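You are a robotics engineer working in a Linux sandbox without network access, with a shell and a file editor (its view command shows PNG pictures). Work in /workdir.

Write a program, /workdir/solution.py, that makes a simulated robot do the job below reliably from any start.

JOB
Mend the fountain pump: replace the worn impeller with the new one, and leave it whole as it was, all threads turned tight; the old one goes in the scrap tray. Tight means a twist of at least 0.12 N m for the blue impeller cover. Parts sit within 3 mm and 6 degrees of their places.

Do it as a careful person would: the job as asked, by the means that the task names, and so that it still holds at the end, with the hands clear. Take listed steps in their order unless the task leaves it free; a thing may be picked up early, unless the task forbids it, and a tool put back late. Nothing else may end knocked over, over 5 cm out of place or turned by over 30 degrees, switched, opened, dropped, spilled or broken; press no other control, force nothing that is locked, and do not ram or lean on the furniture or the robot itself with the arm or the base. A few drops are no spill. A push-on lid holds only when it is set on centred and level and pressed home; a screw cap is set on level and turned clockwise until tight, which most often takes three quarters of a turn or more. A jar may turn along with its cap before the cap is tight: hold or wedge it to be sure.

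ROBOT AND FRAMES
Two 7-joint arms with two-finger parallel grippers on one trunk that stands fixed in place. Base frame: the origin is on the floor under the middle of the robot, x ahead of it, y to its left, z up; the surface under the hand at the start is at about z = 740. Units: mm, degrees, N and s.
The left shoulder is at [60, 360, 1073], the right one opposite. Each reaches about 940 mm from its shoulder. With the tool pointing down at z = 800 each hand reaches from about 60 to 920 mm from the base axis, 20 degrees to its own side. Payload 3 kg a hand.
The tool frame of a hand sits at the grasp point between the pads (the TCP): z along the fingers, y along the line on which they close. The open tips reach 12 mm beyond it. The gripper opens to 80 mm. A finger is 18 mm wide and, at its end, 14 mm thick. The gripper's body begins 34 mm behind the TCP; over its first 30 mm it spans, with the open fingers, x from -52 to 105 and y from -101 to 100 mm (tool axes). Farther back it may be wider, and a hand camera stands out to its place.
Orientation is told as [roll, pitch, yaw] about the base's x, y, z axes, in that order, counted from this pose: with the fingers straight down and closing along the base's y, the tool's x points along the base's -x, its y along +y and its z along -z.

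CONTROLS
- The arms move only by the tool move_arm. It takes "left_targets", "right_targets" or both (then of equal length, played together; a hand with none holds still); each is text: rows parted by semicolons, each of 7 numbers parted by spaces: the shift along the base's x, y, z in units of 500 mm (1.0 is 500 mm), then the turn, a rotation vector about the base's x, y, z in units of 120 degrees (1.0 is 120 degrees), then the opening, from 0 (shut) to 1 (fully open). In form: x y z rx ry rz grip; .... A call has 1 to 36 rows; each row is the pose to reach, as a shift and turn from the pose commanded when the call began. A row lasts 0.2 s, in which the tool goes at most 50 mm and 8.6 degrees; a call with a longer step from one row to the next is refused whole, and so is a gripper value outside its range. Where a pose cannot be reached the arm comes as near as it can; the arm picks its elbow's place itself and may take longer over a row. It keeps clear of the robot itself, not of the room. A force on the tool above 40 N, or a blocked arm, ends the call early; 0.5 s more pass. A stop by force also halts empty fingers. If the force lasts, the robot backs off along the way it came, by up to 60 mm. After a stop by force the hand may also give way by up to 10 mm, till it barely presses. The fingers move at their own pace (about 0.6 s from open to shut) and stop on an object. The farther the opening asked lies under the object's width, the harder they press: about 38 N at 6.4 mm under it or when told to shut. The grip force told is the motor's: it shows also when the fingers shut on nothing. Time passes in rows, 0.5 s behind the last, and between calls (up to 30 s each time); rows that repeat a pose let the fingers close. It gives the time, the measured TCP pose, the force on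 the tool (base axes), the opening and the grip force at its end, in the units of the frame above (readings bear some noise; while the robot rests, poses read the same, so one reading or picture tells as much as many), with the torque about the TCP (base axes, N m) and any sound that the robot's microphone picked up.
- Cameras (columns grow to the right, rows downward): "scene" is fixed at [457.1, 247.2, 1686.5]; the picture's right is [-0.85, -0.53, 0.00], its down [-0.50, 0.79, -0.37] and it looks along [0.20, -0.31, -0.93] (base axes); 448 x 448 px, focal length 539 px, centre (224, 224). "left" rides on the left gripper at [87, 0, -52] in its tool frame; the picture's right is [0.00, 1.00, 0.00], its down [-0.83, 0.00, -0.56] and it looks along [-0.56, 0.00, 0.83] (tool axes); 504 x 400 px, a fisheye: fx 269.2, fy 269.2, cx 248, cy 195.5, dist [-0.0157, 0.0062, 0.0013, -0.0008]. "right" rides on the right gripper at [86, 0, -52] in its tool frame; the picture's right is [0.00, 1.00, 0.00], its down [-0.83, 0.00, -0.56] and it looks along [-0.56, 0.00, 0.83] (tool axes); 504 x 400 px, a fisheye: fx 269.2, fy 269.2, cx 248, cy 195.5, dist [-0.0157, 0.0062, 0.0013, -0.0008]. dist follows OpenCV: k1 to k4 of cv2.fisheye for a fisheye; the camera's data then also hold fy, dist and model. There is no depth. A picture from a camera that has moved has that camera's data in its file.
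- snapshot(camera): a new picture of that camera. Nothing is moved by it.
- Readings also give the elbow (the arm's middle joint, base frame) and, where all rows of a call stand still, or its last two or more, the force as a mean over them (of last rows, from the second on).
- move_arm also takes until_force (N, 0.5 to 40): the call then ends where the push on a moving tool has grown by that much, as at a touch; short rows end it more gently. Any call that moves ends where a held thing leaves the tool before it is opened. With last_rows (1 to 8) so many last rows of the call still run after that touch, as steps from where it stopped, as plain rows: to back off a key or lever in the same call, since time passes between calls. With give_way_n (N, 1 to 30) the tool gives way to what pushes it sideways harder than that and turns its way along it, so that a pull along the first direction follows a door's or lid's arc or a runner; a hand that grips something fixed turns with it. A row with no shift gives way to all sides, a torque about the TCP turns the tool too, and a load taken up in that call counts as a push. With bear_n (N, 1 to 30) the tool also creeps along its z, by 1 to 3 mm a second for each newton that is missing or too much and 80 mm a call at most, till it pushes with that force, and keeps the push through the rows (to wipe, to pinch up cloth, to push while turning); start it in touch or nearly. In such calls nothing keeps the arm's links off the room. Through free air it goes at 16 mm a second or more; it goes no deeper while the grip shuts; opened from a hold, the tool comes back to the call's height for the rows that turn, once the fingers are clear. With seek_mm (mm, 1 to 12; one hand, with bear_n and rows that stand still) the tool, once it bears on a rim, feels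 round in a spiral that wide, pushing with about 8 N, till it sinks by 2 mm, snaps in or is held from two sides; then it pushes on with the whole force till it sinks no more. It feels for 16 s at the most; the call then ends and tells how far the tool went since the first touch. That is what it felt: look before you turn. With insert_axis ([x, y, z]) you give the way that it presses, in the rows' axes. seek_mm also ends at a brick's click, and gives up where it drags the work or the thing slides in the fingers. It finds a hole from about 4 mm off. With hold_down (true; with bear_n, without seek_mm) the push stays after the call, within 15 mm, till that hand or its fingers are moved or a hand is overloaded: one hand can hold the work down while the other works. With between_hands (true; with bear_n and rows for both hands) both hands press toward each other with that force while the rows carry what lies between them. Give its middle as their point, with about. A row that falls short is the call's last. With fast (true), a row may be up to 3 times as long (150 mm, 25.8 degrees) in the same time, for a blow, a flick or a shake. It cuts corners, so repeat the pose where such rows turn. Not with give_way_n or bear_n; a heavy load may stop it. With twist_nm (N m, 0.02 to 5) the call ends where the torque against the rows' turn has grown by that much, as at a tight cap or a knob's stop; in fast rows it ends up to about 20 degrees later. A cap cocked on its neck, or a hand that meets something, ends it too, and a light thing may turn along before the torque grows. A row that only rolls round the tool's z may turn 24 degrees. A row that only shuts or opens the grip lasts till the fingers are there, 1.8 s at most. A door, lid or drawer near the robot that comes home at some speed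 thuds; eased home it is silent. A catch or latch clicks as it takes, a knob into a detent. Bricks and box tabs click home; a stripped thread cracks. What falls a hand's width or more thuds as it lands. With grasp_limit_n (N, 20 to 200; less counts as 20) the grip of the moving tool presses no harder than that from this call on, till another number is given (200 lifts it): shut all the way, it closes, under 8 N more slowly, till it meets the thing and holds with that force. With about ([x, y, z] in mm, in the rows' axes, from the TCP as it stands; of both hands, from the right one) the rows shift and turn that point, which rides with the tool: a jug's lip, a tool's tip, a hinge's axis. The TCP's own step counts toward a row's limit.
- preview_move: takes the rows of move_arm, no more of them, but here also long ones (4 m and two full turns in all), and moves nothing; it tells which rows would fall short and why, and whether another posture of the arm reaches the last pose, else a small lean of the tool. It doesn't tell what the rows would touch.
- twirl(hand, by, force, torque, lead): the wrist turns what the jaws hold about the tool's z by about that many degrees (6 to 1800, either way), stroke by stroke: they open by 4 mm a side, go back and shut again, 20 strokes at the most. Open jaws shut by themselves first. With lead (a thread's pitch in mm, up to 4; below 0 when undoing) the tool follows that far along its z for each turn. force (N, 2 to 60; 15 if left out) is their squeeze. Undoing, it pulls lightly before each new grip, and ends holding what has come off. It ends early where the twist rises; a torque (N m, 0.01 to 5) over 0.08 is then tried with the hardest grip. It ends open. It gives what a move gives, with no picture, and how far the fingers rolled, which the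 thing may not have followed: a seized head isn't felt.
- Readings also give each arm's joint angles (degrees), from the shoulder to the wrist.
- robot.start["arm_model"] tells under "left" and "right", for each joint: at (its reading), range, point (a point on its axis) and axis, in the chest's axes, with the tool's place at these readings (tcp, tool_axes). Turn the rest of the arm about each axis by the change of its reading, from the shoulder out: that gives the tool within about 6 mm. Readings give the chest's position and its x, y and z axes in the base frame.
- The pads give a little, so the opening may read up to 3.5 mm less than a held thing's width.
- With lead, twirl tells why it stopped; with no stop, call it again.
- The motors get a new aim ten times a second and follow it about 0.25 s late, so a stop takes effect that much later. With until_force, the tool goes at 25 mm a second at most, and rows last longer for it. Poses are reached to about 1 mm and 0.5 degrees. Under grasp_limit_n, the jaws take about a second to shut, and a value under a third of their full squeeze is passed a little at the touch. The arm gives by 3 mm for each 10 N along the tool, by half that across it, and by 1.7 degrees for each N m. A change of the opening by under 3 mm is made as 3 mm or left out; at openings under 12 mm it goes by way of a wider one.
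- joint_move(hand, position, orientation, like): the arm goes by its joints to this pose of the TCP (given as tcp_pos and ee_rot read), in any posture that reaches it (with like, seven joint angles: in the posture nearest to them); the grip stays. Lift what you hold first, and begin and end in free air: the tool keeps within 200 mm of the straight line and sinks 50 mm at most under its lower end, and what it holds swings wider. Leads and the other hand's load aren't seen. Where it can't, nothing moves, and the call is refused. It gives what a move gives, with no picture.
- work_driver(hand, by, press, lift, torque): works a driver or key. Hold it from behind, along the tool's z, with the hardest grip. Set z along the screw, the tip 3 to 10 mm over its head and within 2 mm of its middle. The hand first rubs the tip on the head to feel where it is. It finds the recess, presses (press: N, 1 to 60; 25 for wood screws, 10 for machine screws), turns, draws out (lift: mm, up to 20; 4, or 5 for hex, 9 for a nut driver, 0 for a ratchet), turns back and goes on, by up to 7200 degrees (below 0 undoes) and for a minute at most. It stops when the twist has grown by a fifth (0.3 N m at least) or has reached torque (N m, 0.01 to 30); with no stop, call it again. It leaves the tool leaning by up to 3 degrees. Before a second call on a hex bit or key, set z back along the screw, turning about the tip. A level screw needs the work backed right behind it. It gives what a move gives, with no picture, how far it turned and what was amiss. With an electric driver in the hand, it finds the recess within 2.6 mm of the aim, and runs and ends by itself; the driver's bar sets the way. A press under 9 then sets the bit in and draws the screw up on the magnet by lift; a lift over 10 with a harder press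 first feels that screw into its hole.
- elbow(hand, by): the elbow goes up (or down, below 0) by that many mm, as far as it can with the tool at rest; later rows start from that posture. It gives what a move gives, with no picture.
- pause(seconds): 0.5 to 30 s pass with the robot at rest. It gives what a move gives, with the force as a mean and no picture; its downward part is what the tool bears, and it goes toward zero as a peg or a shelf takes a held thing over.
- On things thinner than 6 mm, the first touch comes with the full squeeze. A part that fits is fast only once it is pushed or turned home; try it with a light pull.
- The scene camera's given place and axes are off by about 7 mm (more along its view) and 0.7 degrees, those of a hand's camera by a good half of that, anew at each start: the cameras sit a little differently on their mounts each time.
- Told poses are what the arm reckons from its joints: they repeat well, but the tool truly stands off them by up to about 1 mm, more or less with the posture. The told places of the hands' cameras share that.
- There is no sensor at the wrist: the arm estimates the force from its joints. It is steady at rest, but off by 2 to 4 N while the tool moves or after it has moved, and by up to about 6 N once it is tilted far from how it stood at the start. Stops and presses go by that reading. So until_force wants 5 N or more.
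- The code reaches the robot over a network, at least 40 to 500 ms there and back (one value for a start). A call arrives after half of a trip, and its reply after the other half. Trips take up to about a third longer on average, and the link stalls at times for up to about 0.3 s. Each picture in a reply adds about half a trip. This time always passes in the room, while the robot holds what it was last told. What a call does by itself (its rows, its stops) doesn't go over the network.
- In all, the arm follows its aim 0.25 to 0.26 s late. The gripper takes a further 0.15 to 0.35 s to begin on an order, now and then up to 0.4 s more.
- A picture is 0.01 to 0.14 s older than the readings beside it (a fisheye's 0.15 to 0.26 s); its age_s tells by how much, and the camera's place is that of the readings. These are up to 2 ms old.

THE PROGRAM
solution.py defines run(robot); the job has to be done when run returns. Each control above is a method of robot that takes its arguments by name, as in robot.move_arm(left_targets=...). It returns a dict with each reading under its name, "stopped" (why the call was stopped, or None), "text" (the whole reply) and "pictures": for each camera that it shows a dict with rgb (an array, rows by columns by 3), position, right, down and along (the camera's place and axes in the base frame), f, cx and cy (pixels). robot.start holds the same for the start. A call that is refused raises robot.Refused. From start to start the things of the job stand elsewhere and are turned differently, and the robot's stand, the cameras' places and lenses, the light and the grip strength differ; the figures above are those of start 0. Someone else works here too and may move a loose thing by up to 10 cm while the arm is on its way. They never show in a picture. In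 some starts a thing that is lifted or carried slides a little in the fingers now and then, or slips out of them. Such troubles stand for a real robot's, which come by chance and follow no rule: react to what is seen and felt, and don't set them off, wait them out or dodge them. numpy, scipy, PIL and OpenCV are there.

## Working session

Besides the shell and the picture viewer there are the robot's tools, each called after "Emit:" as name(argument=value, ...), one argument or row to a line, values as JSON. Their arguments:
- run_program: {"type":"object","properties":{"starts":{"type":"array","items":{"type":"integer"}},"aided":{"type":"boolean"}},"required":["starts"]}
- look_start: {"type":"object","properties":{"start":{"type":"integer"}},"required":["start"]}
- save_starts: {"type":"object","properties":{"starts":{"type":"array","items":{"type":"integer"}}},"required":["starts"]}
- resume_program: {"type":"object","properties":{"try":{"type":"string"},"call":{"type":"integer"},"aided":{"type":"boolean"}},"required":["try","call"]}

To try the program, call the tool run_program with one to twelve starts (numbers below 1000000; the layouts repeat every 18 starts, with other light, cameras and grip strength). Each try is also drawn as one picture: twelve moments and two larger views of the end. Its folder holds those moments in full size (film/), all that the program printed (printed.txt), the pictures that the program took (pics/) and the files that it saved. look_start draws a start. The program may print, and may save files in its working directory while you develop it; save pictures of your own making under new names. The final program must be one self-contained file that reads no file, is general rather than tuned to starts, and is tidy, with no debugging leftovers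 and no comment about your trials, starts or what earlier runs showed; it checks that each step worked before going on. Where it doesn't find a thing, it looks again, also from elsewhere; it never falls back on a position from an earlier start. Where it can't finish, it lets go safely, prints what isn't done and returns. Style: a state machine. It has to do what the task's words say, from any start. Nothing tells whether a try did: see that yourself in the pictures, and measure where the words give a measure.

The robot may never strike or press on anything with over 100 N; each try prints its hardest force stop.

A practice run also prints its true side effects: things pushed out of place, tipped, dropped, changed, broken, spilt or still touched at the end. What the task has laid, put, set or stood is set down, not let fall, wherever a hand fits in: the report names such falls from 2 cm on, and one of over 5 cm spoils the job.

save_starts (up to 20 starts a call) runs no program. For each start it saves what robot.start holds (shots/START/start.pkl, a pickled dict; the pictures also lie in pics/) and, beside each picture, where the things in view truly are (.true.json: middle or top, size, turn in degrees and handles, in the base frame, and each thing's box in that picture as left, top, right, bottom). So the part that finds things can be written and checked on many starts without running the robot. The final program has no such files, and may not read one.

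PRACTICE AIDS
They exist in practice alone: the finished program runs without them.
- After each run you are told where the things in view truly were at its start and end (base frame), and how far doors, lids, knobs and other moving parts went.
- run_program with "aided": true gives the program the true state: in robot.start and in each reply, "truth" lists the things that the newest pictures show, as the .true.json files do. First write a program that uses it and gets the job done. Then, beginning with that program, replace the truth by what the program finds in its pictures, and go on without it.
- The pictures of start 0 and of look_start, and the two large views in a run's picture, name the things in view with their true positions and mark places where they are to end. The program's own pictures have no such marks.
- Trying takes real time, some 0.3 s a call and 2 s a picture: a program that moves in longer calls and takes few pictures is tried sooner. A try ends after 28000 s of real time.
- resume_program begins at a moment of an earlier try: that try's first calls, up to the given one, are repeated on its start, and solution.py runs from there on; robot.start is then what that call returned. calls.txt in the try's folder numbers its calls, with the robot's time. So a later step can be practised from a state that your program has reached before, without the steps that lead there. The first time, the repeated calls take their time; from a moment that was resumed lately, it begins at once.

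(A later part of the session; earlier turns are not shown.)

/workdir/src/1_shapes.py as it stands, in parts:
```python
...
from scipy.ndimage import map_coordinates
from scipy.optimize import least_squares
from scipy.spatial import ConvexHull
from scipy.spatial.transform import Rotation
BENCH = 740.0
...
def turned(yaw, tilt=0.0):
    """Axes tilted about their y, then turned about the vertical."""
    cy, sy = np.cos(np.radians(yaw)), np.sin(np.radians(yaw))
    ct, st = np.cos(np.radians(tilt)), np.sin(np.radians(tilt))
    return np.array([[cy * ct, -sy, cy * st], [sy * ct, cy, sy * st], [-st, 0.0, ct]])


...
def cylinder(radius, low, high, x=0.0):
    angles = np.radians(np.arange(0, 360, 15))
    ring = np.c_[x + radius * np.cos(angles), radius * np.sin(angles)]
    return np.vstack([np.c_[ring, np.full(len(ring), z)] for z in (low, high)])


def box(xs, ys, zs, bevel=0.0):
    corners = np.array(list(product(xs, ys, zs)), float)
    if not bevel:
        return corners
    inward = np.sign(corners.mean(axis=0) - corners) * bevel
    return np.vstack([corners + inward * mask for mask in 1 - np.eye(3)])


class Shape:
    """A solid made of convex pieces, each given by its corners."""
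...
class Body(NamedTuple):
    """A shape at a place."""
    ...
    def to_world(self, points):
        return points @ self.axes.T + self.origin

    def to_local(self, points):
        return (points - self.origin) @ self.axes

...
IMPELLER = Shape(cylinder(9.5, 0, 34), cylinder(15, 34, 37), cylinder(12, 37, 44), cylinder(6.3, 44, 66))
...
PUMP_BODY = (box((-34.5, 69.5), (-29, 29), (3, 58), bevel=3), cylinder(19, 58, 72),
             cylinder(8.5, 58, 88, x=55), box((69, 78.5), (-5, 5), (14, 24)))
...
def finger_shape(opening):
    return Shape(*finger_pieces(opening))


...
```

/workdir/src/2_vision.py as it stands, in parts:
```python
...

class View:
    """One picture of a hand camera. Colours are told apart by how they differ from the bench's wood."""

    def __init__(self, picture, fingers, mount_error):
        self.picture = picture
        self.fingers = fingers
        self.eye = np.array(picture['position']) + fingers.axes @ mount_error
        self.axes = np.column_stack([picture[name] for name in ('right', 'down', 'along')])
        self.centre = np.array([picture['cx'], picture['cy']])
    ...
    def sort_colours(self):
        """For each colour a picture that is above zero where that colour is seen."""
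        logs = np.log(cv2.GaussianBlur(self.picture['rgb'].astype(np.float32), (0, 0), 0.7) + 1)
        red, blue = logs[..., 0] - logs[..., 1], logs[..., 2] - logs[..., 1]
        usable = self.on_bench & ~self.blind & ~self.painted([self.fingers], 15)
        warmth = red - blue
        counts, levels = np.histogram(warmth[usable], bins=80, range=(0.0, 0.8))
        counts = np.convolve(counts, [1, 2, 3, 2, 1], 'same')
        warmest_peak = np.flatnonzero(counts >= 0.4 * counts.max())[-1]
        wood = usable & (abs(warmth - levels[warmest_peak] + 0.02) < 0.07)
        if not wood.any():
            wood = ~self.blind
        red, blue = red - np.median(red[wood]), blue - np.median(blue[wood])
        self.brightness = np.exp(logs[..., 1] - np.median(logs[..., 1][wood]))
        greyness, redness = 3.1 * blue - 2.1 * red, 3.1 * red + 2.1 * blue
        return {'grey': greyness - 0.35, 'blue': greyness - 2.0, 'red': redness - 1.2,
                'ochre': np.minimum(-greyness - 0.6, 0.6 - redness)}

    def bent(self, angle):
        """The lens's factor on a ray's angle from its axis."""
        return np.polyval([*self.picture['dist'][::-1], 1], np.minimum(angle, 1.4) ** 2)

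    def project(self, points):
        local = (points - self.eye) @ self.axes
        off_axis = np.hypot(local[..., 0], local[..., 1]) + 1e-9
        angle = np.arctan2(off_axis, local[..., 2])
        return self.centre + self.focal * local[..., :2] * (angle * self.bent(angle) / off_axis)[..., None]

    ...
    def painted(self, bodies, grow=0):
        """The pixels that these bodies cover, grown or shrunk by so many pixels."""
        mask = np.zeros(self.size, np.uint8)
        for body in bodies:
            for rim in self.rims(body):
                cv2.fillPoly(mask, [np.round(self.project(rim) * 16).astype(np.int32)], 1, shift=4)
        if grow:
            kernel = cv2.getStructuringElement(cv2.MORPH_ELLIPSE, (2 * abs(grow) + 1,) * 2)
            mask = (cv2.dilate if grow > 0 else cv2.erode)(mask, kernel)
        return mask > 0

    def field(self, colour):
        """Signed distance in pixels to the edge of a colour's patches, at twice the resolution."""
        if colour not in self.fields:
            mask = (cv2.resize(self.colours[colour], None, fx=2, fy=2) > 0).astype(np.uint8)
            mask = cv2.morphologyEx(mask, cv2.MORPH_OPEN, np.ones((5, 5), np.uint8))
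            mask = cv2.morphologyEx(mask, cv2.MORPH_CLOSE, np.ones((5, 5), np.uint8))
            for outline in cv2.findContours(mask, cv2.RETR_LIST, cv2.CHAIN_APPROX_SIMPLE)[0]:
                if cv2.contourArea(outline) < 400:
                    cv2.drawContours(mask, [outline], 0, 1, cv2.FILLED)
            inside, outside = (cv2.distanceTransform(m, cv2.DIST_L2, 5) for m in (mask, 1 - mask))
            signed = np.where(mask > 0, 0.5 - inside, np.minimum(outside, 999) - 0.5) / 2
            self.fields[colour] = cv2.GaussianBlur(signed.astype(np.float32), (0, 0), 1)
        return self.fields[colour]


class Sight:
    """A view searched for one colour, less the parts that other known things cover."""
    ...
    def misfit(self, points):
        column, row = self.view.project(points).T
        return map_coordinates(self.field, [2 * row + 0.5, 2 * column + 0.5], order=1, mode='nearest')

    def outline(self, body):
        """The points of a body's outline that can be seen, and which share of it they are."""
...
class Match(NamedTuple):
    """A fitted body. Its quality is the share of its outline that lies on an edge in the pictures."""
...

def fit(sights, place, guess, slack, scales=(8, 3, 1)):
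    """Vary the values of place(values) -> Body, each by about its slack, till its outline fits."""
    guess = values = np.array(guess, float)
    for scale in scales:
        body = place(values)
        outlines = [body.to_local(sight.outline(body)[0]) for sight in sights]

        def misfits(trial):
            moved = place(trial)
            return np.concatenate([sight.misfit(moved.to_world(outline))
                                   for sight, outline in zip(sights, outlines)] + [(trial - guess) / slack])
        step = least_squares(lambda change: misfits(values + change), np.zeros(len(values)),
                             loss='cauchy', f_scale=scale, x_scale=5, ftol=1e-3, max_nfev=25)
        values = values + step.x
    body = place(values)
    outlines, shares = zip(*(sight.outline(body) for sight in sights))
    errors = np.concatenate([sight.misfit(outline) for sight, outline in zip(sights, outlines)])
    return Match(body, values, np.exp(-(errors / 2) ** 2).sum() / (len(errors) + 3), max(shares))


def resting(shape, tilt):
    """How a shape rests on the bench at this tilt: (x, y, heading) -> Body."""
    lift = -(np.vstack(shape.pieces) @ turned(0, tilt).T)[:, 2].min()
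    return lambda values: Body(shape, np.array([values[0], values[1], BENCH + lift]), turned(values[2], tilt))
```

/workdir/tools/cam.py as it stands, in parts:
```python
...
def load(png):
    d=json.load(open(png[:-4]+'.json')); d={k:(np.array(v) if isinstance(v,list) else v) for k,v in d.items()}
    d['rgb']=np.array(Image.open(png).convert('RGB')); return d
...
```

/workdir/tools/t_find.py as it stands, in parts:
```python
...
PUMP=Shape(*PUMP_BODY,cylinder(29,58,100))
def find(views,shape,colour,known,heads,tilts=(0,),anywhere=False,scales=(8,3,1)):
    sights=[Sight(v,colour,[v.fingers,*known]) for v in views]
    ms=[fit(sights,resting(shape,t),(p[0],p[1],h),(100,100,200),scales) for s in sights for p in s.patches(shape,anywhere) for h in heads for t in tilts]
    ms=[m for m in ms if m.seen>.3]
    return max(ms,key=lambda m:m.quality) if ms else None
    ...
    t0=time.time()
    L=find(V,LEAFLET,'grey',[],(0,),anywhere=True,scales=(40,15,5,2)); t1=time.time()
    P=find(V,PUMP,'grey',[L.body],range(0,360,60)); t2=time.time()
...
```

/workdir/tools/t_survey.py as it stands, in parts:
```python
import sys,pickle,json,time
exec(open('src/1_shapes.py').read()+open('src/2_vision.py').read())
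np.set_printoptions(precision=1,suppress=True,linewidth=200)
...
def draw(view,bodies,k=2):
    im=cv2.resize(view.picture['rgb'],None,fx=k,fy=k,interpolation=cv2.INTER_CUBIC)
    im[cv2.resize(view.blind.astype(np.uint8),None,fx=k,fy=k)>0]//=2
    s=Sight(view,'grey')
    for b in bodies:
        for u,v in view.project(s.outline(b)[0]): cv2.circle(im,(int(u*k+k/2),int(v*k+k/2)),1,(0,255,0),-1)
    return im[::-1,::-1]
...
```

View /workdir/view/m1.png

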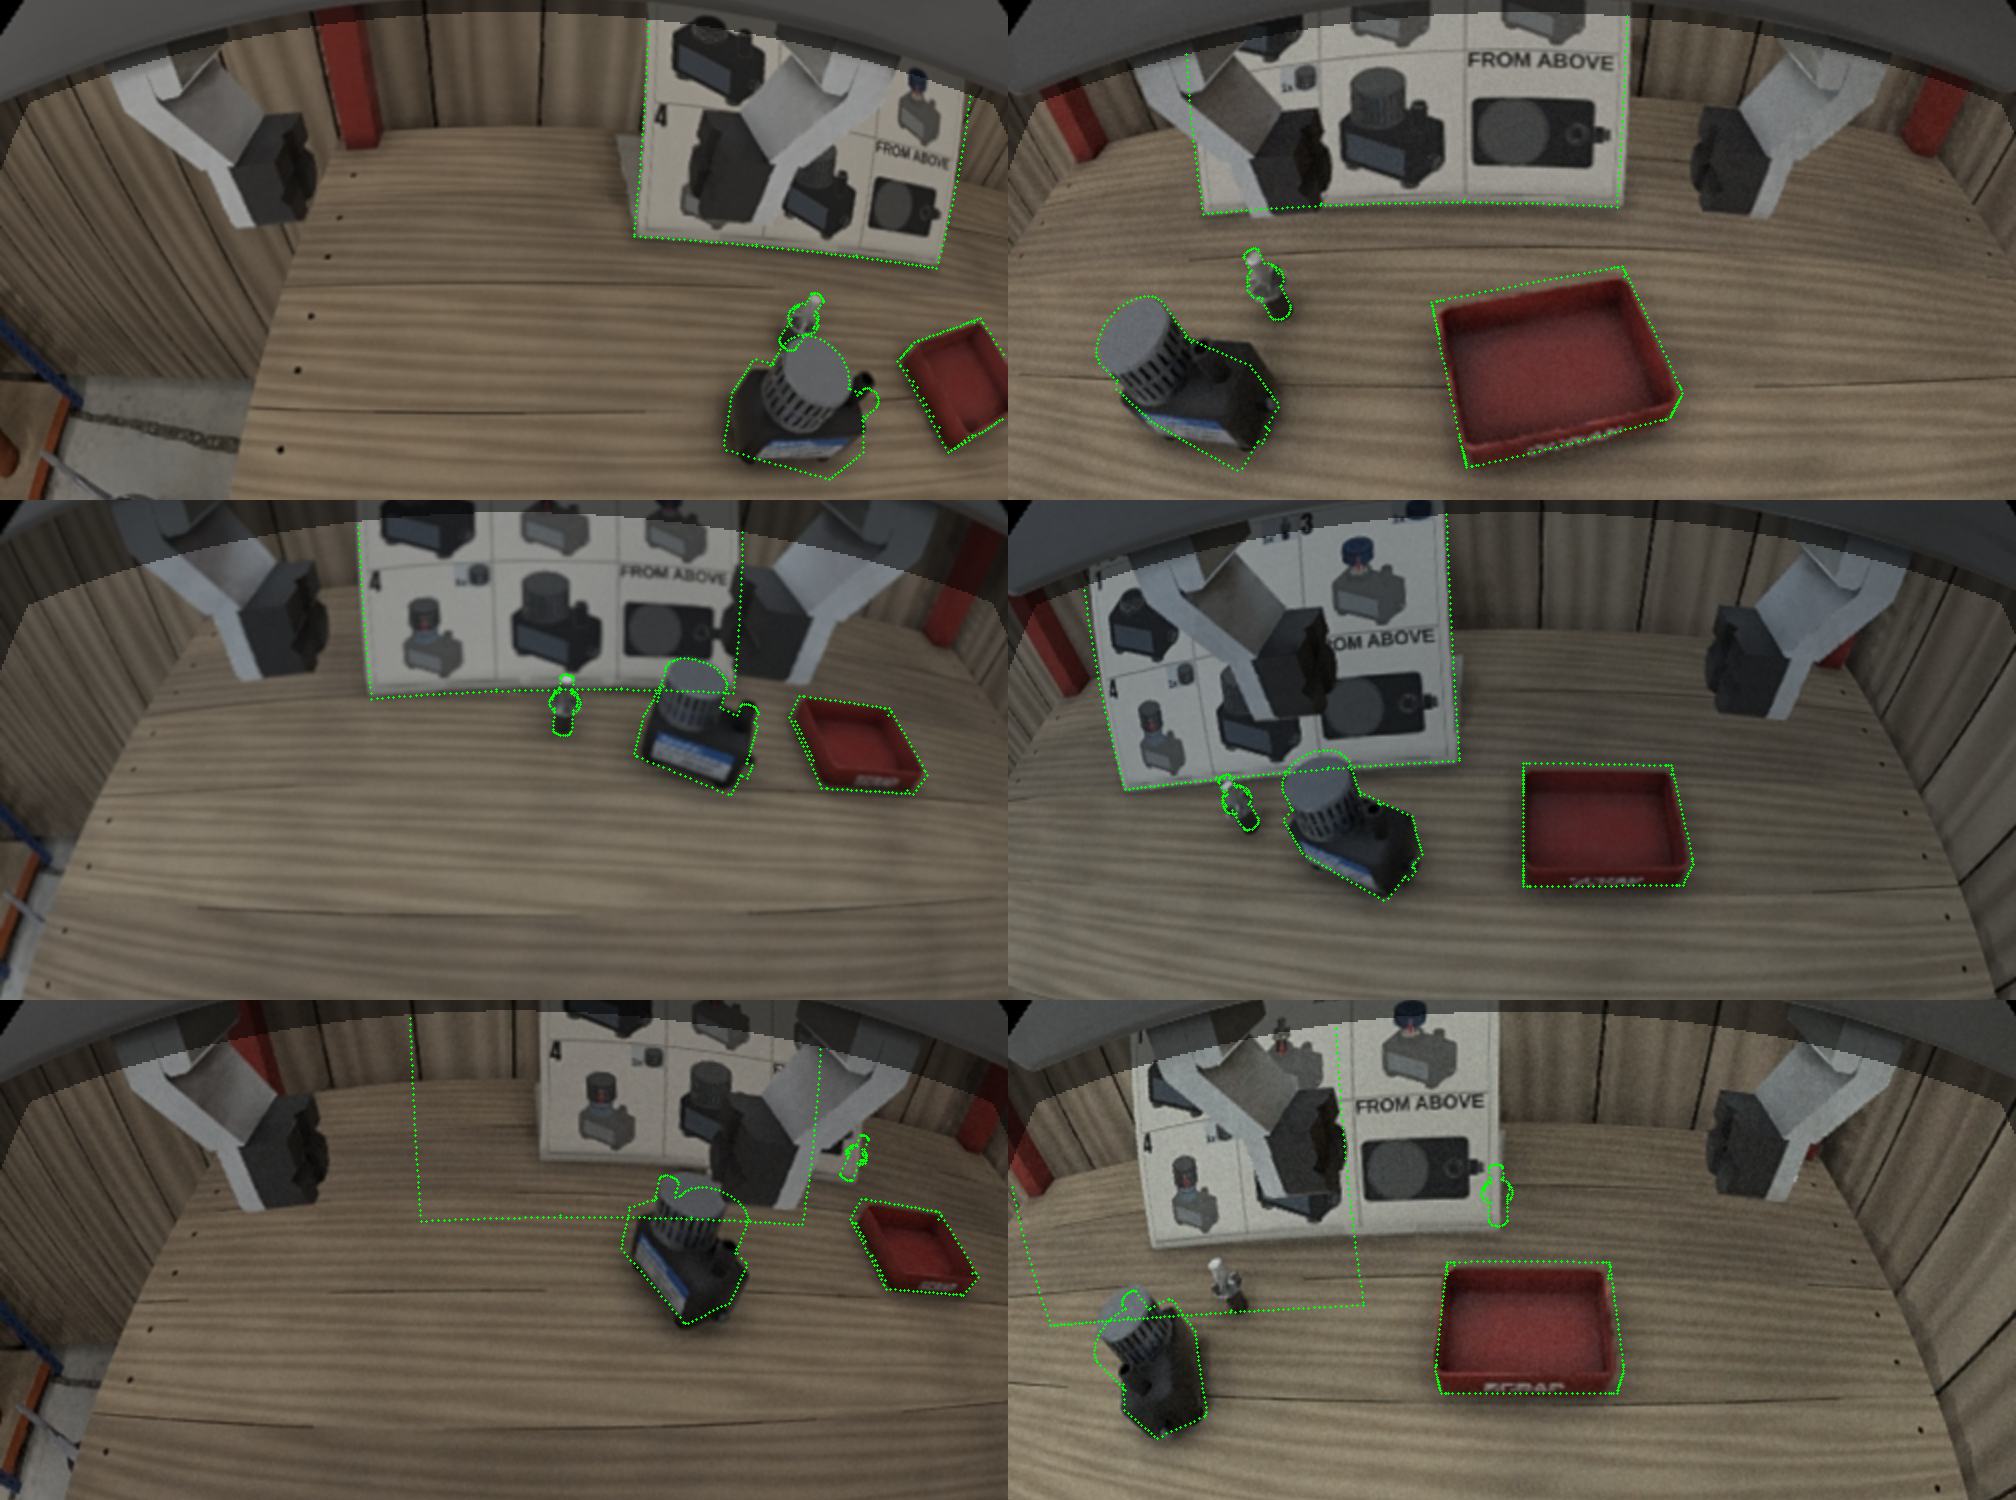

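```bash
cd /workdir; python3 - <<'EOF'
s=open('src/2_vision.py').read()
a=s.index("def fit(sights"); b=s.index("def resting(")
s=s[:a]+'''def fit(sights, place, guess, slack, scales=(10, 5, 2, 1)):
    """Vary the values of place(values) -> Body, each by about its slack, till its outline fits."""
    guess = values = np.array(guess, float)
    nudges = np.eye(len(guess))
    prior = nudges / np.square(slack)

    def misfits(trial):
        moved = place(trial)
        return np.concatenate([sight.misfit(moved.to_world(outline)) for sight, outline in zip(sights, outlines)])

    for scale in scales:
        body = place(values)
        outlines = [body.to_local(sight.outline(body)[0]) for sight in sights]
        for _ in range(4):
            errors = misfits(values)
            slopes = np.array([misfits(values + nudge / 2) - misfits(values - nudge / 2) for nudge in nudges])
            weighted = slopes / (1 + (errors / scale) ** 2)
            values = values - np.linalg.solve(weighted @ slopes.T + prior + 0.05 * nudges,
                                              weighted @ errors + prior @ (values - guess))
    body = place(values)
    outlines, shares = zip(*(sight.outline(body) for sight in sights))
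    errors = np.concatenate([sight.misfit(outline) for sight, outline in zip(sights, outlines)])
    return Match(body, values, np.exp(-(errors / 2) ** 2).sum() / (len(errors) + 10), max(shares))


'''+s[b:]
open('src/2_vision.py','w').write(s)
s=open('src/1_shapes.py').read().replace("from scipy.optimize import least_squares\n","");open('src/1_shapes.py','w').write(s)
s=open('tools/t_find.py').read().replace("scales=(8,3,1)","scales=(10,5,2,1)").replace("(40,15,5,2)","(60,30,15,5,2)");open('tools/t_find.py','w').write(s)
EOF
python3 tools/t_survey.py | tail -1; python3 tools/t_find.py
```

```text
[ 0.  -0.1  0.4]
0 L [ 1.9  0.5 89.3] q0.69 s0.6 P [ 1.8  1.4 -0.2] q0.55 s1.0 T [   3.5   -0.1 -179.3] q0.50 s1.0 I [ 0.9  1.1 89.2] q0.66 s1.0 0.1 0.8 0.6
1 L [882.   65.   -1.5] q0.65 P [-3.8  3.5 -2.7] q0.44 s1.0 T [  -0.9   -0.2 -179.6] q0.45 s1.0 I [ 184.5 -161.   -31. ] q0.50 s0.5 0.1 0.5 0.3
2 L [820.8 -30.7   0.6] q0.60 P [ 1.6 -0.1  2.4] q0.55 s0.6 T [   2.3   -0.4 -179.5] q0.52 s1.0 I [-4.5 -1.6 10.6] q0.61 s1.0 0.1 0.5 0.3
3 L [789.7   7.5   1.8] q0.60 P [ 2.6  3.2 -6.2] q0.51 s0.8 T [ -0.1  -4.  179.7] q0.51 s1.0 I [11.2  0.9 30.4] q0.47 s0.5 0.1 0.7 0.4
4 L [-0.1 -1.7 89.4] q0.76 s0.7 P [0.7 4.5 0.1] q0.49 s0.9 T [  3.8  -2.2 179.7] q0.50 s1.0 I [ -2.2  -2.  128.6] q0.68 s1.0 0.1 0.7 0.3
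5 L [868.8 -82.8   0.3] q0.87 P [-0.3 -0.8  4. ] q0.50 s0.8 T [   2.    -1.4 -179.4] q0.49 s1.0 I [-1.7 -1.4 32.7] q0.63 s1.0 0.1 0.5 0.3
6 L [-4.8  0.2 89.4] q0.77 s0.7 P [-2.7  0.8  0.5] q0.50 s1.0 T [   0.1   -0.6 -178.8] q0.43 s1.0 I [ -5.   -0.3 -76.2] q0.61 s1.0 0.1 0.5 0.3
7 L [884.7 -45.1  -3.6] q0.87 P [-107.6  654.3   31.9] q0.52 s0.3 T [  -0.6   -0.4 -179.4] q0.49 s1.0 I [ -3.7  -2.1 -77.8] q0.65 s1.0 0.1 0.9 0.4
8 L [849.9  42.4  -0.6] q0.71 P [ 0.7 -5.2 -0.3] q0.40 s1.0 T [  3.6  -0.9 178.9] q0.45 s1.0 I [  -1.5   -7.7 -134.2] q0.52 s1.0 0.1 0.7 0.3
9 L [801.   29.6   0.8] q0.61 P [3.2 2.  1.7] q0.50 s1.0 T [  3.5  -3.7 179.4] q0.50 s1.0 I [  2.9   0.1 119.6] q0.58 s1.0 0.1 0.5 0.3
10 L [774.  131.3  -2.8] q0.66 P [0.4 1.7 3.6] q0.48 s1.0 T [   2.6    0.2 -178.3] q0.35 s1.0 I [  -0.7    0.2 -149.1] q0.47 s1.0 0.1 0.7 0.4
11 L [872.2  37.9  -5.3] q0.78 P [-0.5 -7.8  0.5] q0.41 s1.0 T [  -0.1   -7.3 -179.4] q0.44 s1.0 I [ -1.   -9.  -19.2] q0.50 s1.0 0.1 0.5 0.3
12 L [941.6 -53.8  -0.6] q0.79 P [ 3.1 -3.9 -1.6] q0.49 s1.0 T [  3.   -3.8 179.9] q0.45 s1.0 I [ 18.2  12.7 172.8] q0.49 s0.8 0.1 0.5 0.2
13 L [ 3.7  2.4 89.5] q0.69 s0.7 P [ 0.1  3.5 -1.9] q0.52 s1.0 T [  3.2   0.2 179.9] q0.42 s1.0 I [-1.   0.8 55. ] q0.62 s0.7 0.1 1.0 0.3
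14 L [888.6  52.6   2.8] q0.61 P [6.7 2.9 0. ] q0.46 s0.9 T [   3.4   -5.  -179.1] q0.42 s1.0 I [ 184.  -266.2    2.5] q0.48 s0.6 0.1 0.5 0.3
15 L [10.1  2.8 88.7] q0.56 s0.6 P [13.9  3.1 -5.3] q0.46 s0.7 T [  9.1  -7.8 179.8] q0.58 s1.0 I [23.8 -4.1  0.1] q0.43 s0.4 0.1 0.5 0.3
16 L [865.4  35.7   4.5] q0.77 P [-4.4  2.8  0.3] q0.38 s1.0 T [  3.3   2.6 179.6] q0.47 s1.0 I [  0.5  -2.8 171.3] q0.61 s1.0 0.1 0.5 0.3
17 L [872.8 -15.    3. ] q0.72 P [ 3.1  5.2 -3.2] q0.38 s0.6 T [   6.    -0.5 -179.8] q0.62 s1.0 I [  -3.9   -0.7 -154.9] q0.55 s1.0 0.1 0.5 0.3
```

```bash
cd /workdir; cat > tools/t_close.py <<'EOF'
exec(open('tools/t_survey.py').read().split("if __name__")[0])
sys.path.insert(0,'tools'); import cam
cal=pickle.load(open('view/cal.pkl','rb'))
M=np.array([[0,1,0],[-.8254,0,-.5646],[-.5646,0,.8254]]).T
def vw(f,w=80):
    c=cam.load(f); h='left' if 'left' in f else 'right'; R=np.c_[c['right'],c['down'],c['along']]@np.linalg.inv(M)
    return View(c,Body(finger_shape(w),c['position']-R@np.array([86.4,0,-51.7]),R),cal[0,h])
def crop(view,b,k=4,half=(95,75)):
    im=draw(view,[b],k); u,v=view.project(b.to_world(b.shape.middle)); u,v=int(503-u),int(399-v)
    im=np.pad(im,((400,400),(400,400),(0,0)))
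    return np.clip(im[400+(v-half[1])*k:400+(v+half[1])*k,400+(u-half[0])*k:400+(u+half[0])*k]*1.4,0,255).astype(np.uint8)
if __name__=='__main__':
    PUMP=Shape(*PUMP_BODY,cylinder(29,58,100)); ims=[]
    for n in (17,19,22,24,26,29):
        v=vw(f'runs/003_start0/pics/0{n}_left.png'); m=fit([Sight(v,'grey',[v.fingers])],resting(PUMP,0),(625,109,-93),(20,20,20)); print(m.values,m.quality); ims.append(crop(v,m.body,3,(100,90)))
    for f,w,t,g in (('010_start0/pics/169_left',80,0,(717,59,0)),('010_start0/pics/171_left',48,0,(717,59,0)),('011_start0/pics/211_left',58,81,(710,25,120))):
        v=vw(f'runs/{f}.png',w); m=fit([Sight(v,'grey',[v.fingers])],resting(IMPELLER,t),g,(20,20,100)); print(m.values,m.quality); ims.append(crop(v,m.body,6 if w!=48 else 3,(50,45) if w!=48 else (100,90)))
    cv2.imwrite('view/m1.png',np.vstack([np.hstack(ims[i:i+3]) for i in range(0,9,3)])[...,::-1])
EOF
python3 tools/t_close.py
```

```text
[626.  108.9 -92.1] 0.5419406
[629.2 109.3 -93. ] 0.47254592
[626.4 106.3 -90.7] 0.53609675
[625.  109.9 -93. ] 0.5684483
[620.3 111.1 -89.5] 0.35767418
[624.9 110.6 -93.1] 0.47000325
[717.5  60.   -1.2] 0.5910467
[715.7  60.1   2. ] 0.53364354
[696.1  12.7  97.5] 0.71417207
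```

View /workdir/view/m1.png

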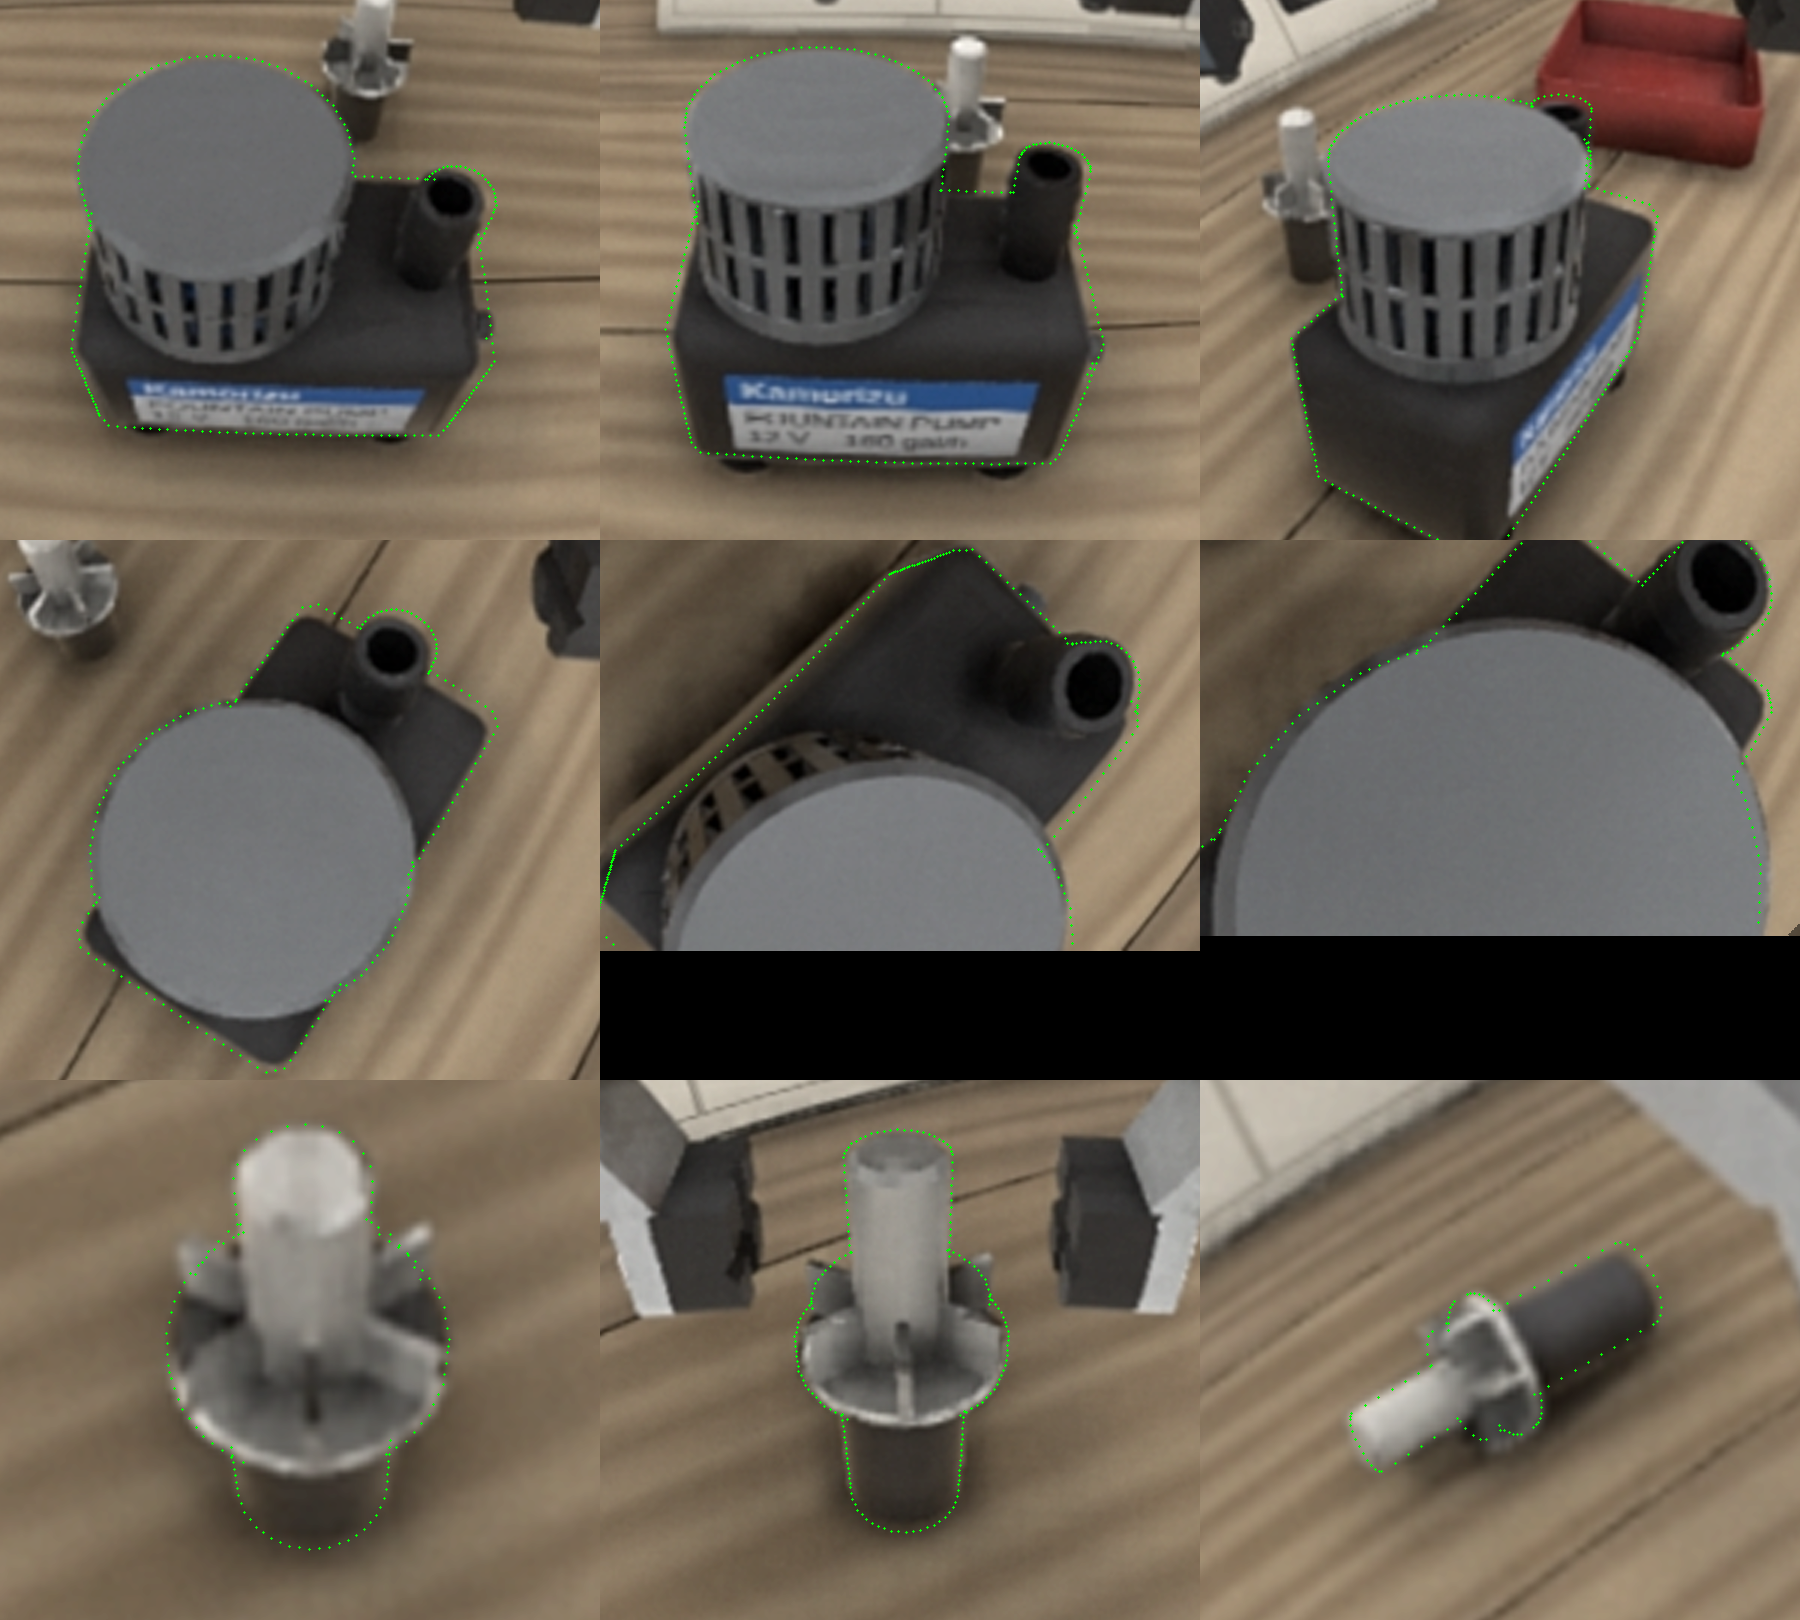

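```bash
cd /workdir; python3 - <<'EOF'
s=open('src/2_vision.py').read()
a=s.index("        red, blue = red - np.median"); b=s.index("    def bent(")
s=s[:a]+'''        red, blue = red - np.median(red[wood]), blue - np.median(blue[wood])
        self.brightness = np.exp(logs[..., 1] - np.median(logs[..., 1][wood]))
        greyness, redness = 3.1 * blue - 2.1 * red, 3.1 * red + 2.1 * blue
        # At the edge of a grey thing, dark or light, half of the wood's tint is left.
        tint = self.brightness * np.clip(1 - greyness, 0, 1.2)
        tint_nearby = cv2.dilate(tint, disc(3))
        grey = np.where(tint_nearby > 0.3, 0.55 * tint_nearby - tint, greyness - 0.35)
        return {'grey': np.minimum(grey, cv2.dilate(greyness, disc(2)) - 0.35), 'blue': greyness - 2.0,
                'red': redness - 0.8, 'ochre': np.minimum(-greyness - 0.6, 0.6 - redness)}

'''+s[b:]
s=s.replace("class View:",'''def disc(radius):
    return cv2.getStructuringElement(cv2.MORPH_ELLIPSE, (2 * radius + 1,) * 2)


class View:''')
s=s.replace('''            kernel = cv2.getStructuringElement(cv2.MORPH_ELLIPSE, (2 * abs(grow) + 1,) * 2)
            mask = (cv2.dilate if grow > 0 else cv2.erode)(mask, kernel)''','''            mask = (cv2.dilate if grow > 0 else cv2.erode)(mask, disc(abs(grow)))''')
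s=s.replace("np.ones((5, 5), np.uint8)","disc(2)")
open('src/2_vision.py','w').write(s)
EOF
python3 tools/t_survey.py | cut -c1-60 | tail -5
cat > tools/t_dims.py <<'EOF'
exec(open('tools/t_close.py').read().split("if __name__=='__main__':\n    PUMP")[0])
from scipy.optimize import minimize
class S2:
    def __init__(s,*p): s.pieces=[np.array(x,float) for x in p]; c=np.vstack(s.pieces); s.middle=(c.min(0)+c.max(0))/2
V=[vw(f'runs/003_start0/pics/0{n}_left.png') for n in (17,19,22,24,26,29)]
SS=[Sight(v,'grey',[v.fingers]) for v in V]
def mk(d): return S2(box((d[0],d[1]),(-d[2],d[2]),(d[3],d[4]),bevel=d[5]),cylinder(d[6],58,d[7],x=d[8]),cylinder(d[9],58,d[10]))
d=np.array([-34.5,69.5,29,4,58,4,8,88,54,29,100.]); names='x0 x1 hy z0 z1 bev nr nz nx cr cz'.split()
poses=[np.array([625,109,-93.])]*6
for it in range(4):
    ms=[fit([s],resting(mk(d),0) if 0 else (lambda v,sh=mk(d):Body(sh,np.array([v[0],v[1],BENCH]),turned(v[2]))),p,(20,20,20)) for s,p in zip(SS,poses)]; poses=[m.values for m in ms]
    def cost(d):
        sh=mk(d); e=np.concatenate([s.misfit(s.outline(m.body._replace(shape=sh))[0]) for s,m in zip(SS,ms)]); return np.log1p(e**2).mean()
    for k in range(len(d)):
        c=[(cost(d+np.eye(len(d))[k]*t),t) for t in(-1,-.4,0,.4,1)]; d[k]+=min(c)[1]
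    print(dict(zip(names,d.round(1).tolist())),round(cost(d),3))
for m in ms: print(m.values,round(m.quality,2))
ims=[cv2.resize((v.field('grey')<0).astype(np.uint8)*255,(504,400))[::-1,::-1] for v in V]
cv2.imwrite('view/m1.png',np.vstack([np.hstack(ims[:3]),np.hstack(ims[3:])]))
EOF
python3 tools/t_dims.py
```

```text
6 left [(array([ 1.9,  4. , -4.7]), np.float32(0.71)), (arra
6 right [(array([10.2, -4. , -5.3]), np.float32(0.66)), (arr
7 left [(array([-1.9,  4.1,  4.2]), np.float32(0.75)), (arra
7 right [(array([-2. , -0.1,  5.4]), np.float32(0.63)), (arr
[ 0.6 -0.   0.1]
{'x0': -33.5, 'x1': 68.5, 'hy': 28.6, 'z0': 5.0, 'z1': 57.0, 'bev': 4.4, 'nr': 8.0, 'nz': 87.0, 'nx': 54.0, 'cr': 28.6, 'cz': 99.0} 1.197
{'x0': -33.1, 'x1': 67.5, 'hy': 28.6, 'z0': 6.0, 'z1': 57.4, 'bev': 4.8, 'nr': 8.0, 'nz': 86.0, 'nx': 54.0, 'cr': 29.0, 'cz': 98.6} 0.922
{'x0': -33.1, 'x1': 67.1, 'hy': 28.6, 'z0': 6.0, 'z1': 57.4, 'bev': 4.8, 'nr': 8.0, 'nz': 85.6, 'nx': 53.6, 'cr': 29.0, 'cz': 98.6} 0.851
{'x0': -33.1, 'x1': 66.7, 'hy': 28.6, 'z0': 6.4, 'z1': 57.8, 'bev': 4.8, 'nr': 8.0, 'nz': 85.6, 'nx': 53.6, 'cr': 29.0, 'cz': 98.2} 0.819
[623.9 109.2 -91.2] 0.75
[624.9 109.4 -90.7] 0.7
[624.8 111.  -92. ] 0.66
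[624.7 110.7 -92.5] 0.88
[622.4 109.5 -90.6] 0.46
[624.9 109.3 -92.9] 0.85
```

View /workdir/view/m1.png

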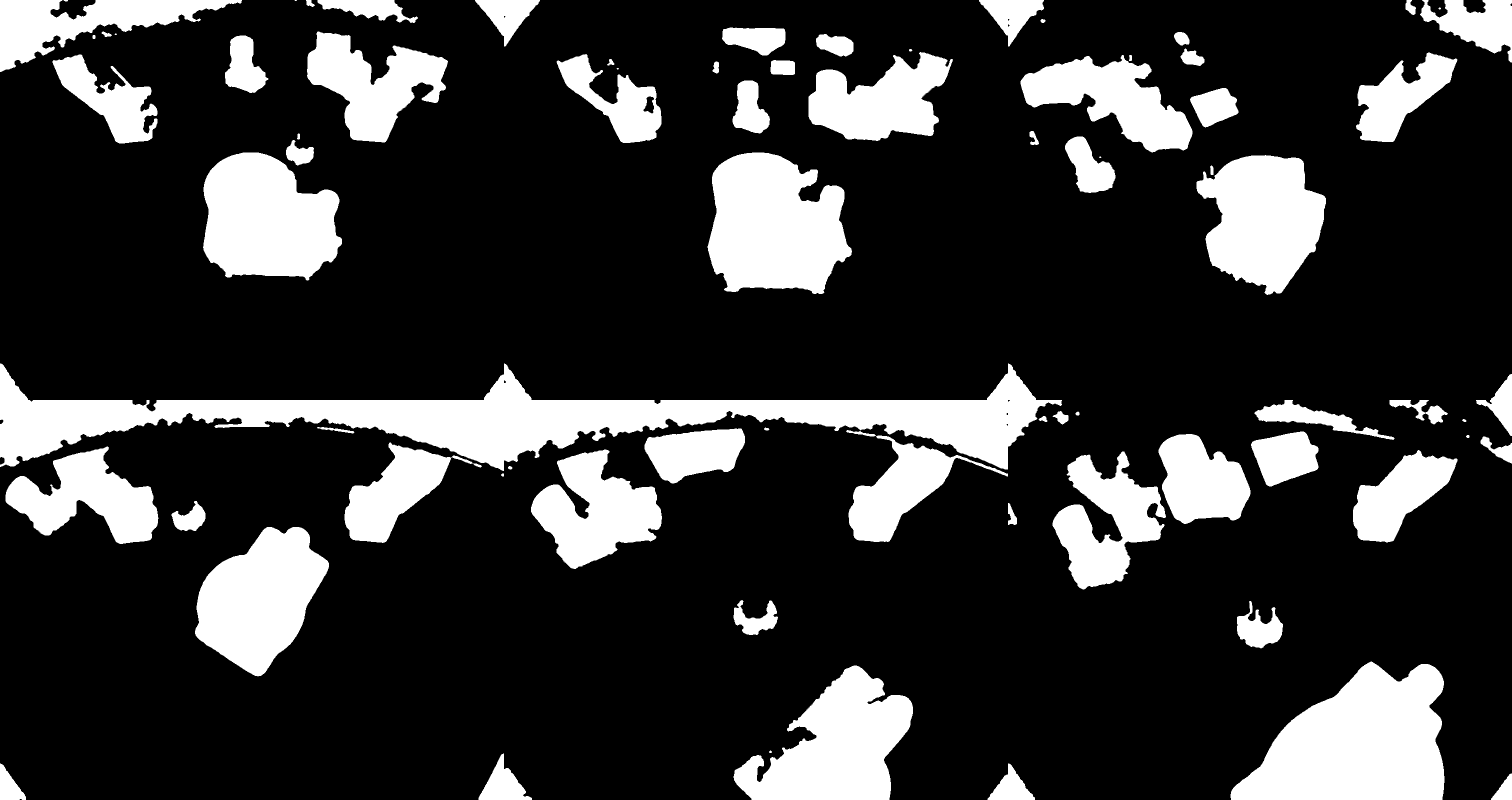

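```bash
cd /workdir; python3 - <<'EOF'
s=open('src/2_vision.py').read()
a=s.index("        # At the edge of a grey"); b=s.index("    def bent(")
s=s[:a]+'''        # Blur hides the rim of a dark thing from the hue alone; there half of the wood's tint is left.
        tint = self.brightness * np.clip(1 - greyness, 0, 1.2)
        dark_rim = np.minimum(0.55 * cv2.dilate(tint, disc(3)) - tint, cv2.dilate(greyness, disc(2)) - 0.35)
        return {'grey': np.maximum(greyness - 0.35, dark_rim), 'blue': greyness - 2.0,
                'red': redness - 0.8, 'ochre': np.minimum(-greyness - 0.6, 0.6 - redness)}

'''+s[b:]
open('src/2_vision.py','w').write(s)
EOF
python3 tools/t_survey.py | cut -c1-60 | tail -5; python3 tools/t_dims.py
```

```text
6 left [(array([ 1.3,  4. , -4.4]), np.float32(0.74)), (arra
6 right [(array([ 9.4, -4.2, -4.9]), np.float32(0.7)), (arra
7 left [(array([-2.3,  4.1,  4.3]), np.float32(0.77)), (arra
7 right [(array([-2.4, -0.1,  5.6]), np.float32(0.67)), (arr
[ 0.  -0.1  0.4]
{'x0': -33.5, 'x1': 68.5, 'hy': 28.6, 'z0': 5.0, 'z1': 57.0, 'bev': 4.0, 'nr': 8.0, 'nz': 87.0, 'nx': 53.0, 'cr': 29.0, 'cz': 99.6} 1.134
{'x0': -33.1, 'x1': 67.5, 'hy': 28.6, 'z0': 6.0, 'z1': 57.0, 'bev': 4.0, 'nr': 8.0, 'nz': 86.6, 'nx': 53.0, 'cr': 29.0, 'cz': 99.2} 0.929
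{'x0': -33.1, 'x1': 66.5, 'hy': 28.6, 'z0': 5.6, 'z1': 57.4, 'bev': 4.4, 'nr': 8.0, 'nz': 86.6, 'nx': 53.0, 'cr': 29.0, 'cz': 99.2} 0.853
{'x0': -33.1, 'x1': 66.5, 'hy': 28.6, 'z0': 5.2, 'z1': 57.4, 'bev': 4.4, 'nr': 8.0, 'nz': 86.6, 'nx': 53.0, 'cr': 29.0, 'cz': 99.2} 0.837
[623.5 109.1 -91.3] 0.74
[625.1 109.2 -91.8] 0.69
[624.4 111.1 -91.9] 0.68
[624.7 110.5 -92.5] 0.89
[623.1 109.1 -90.7] 0.45
[625.2 109.2 -92.8] 0.85
```

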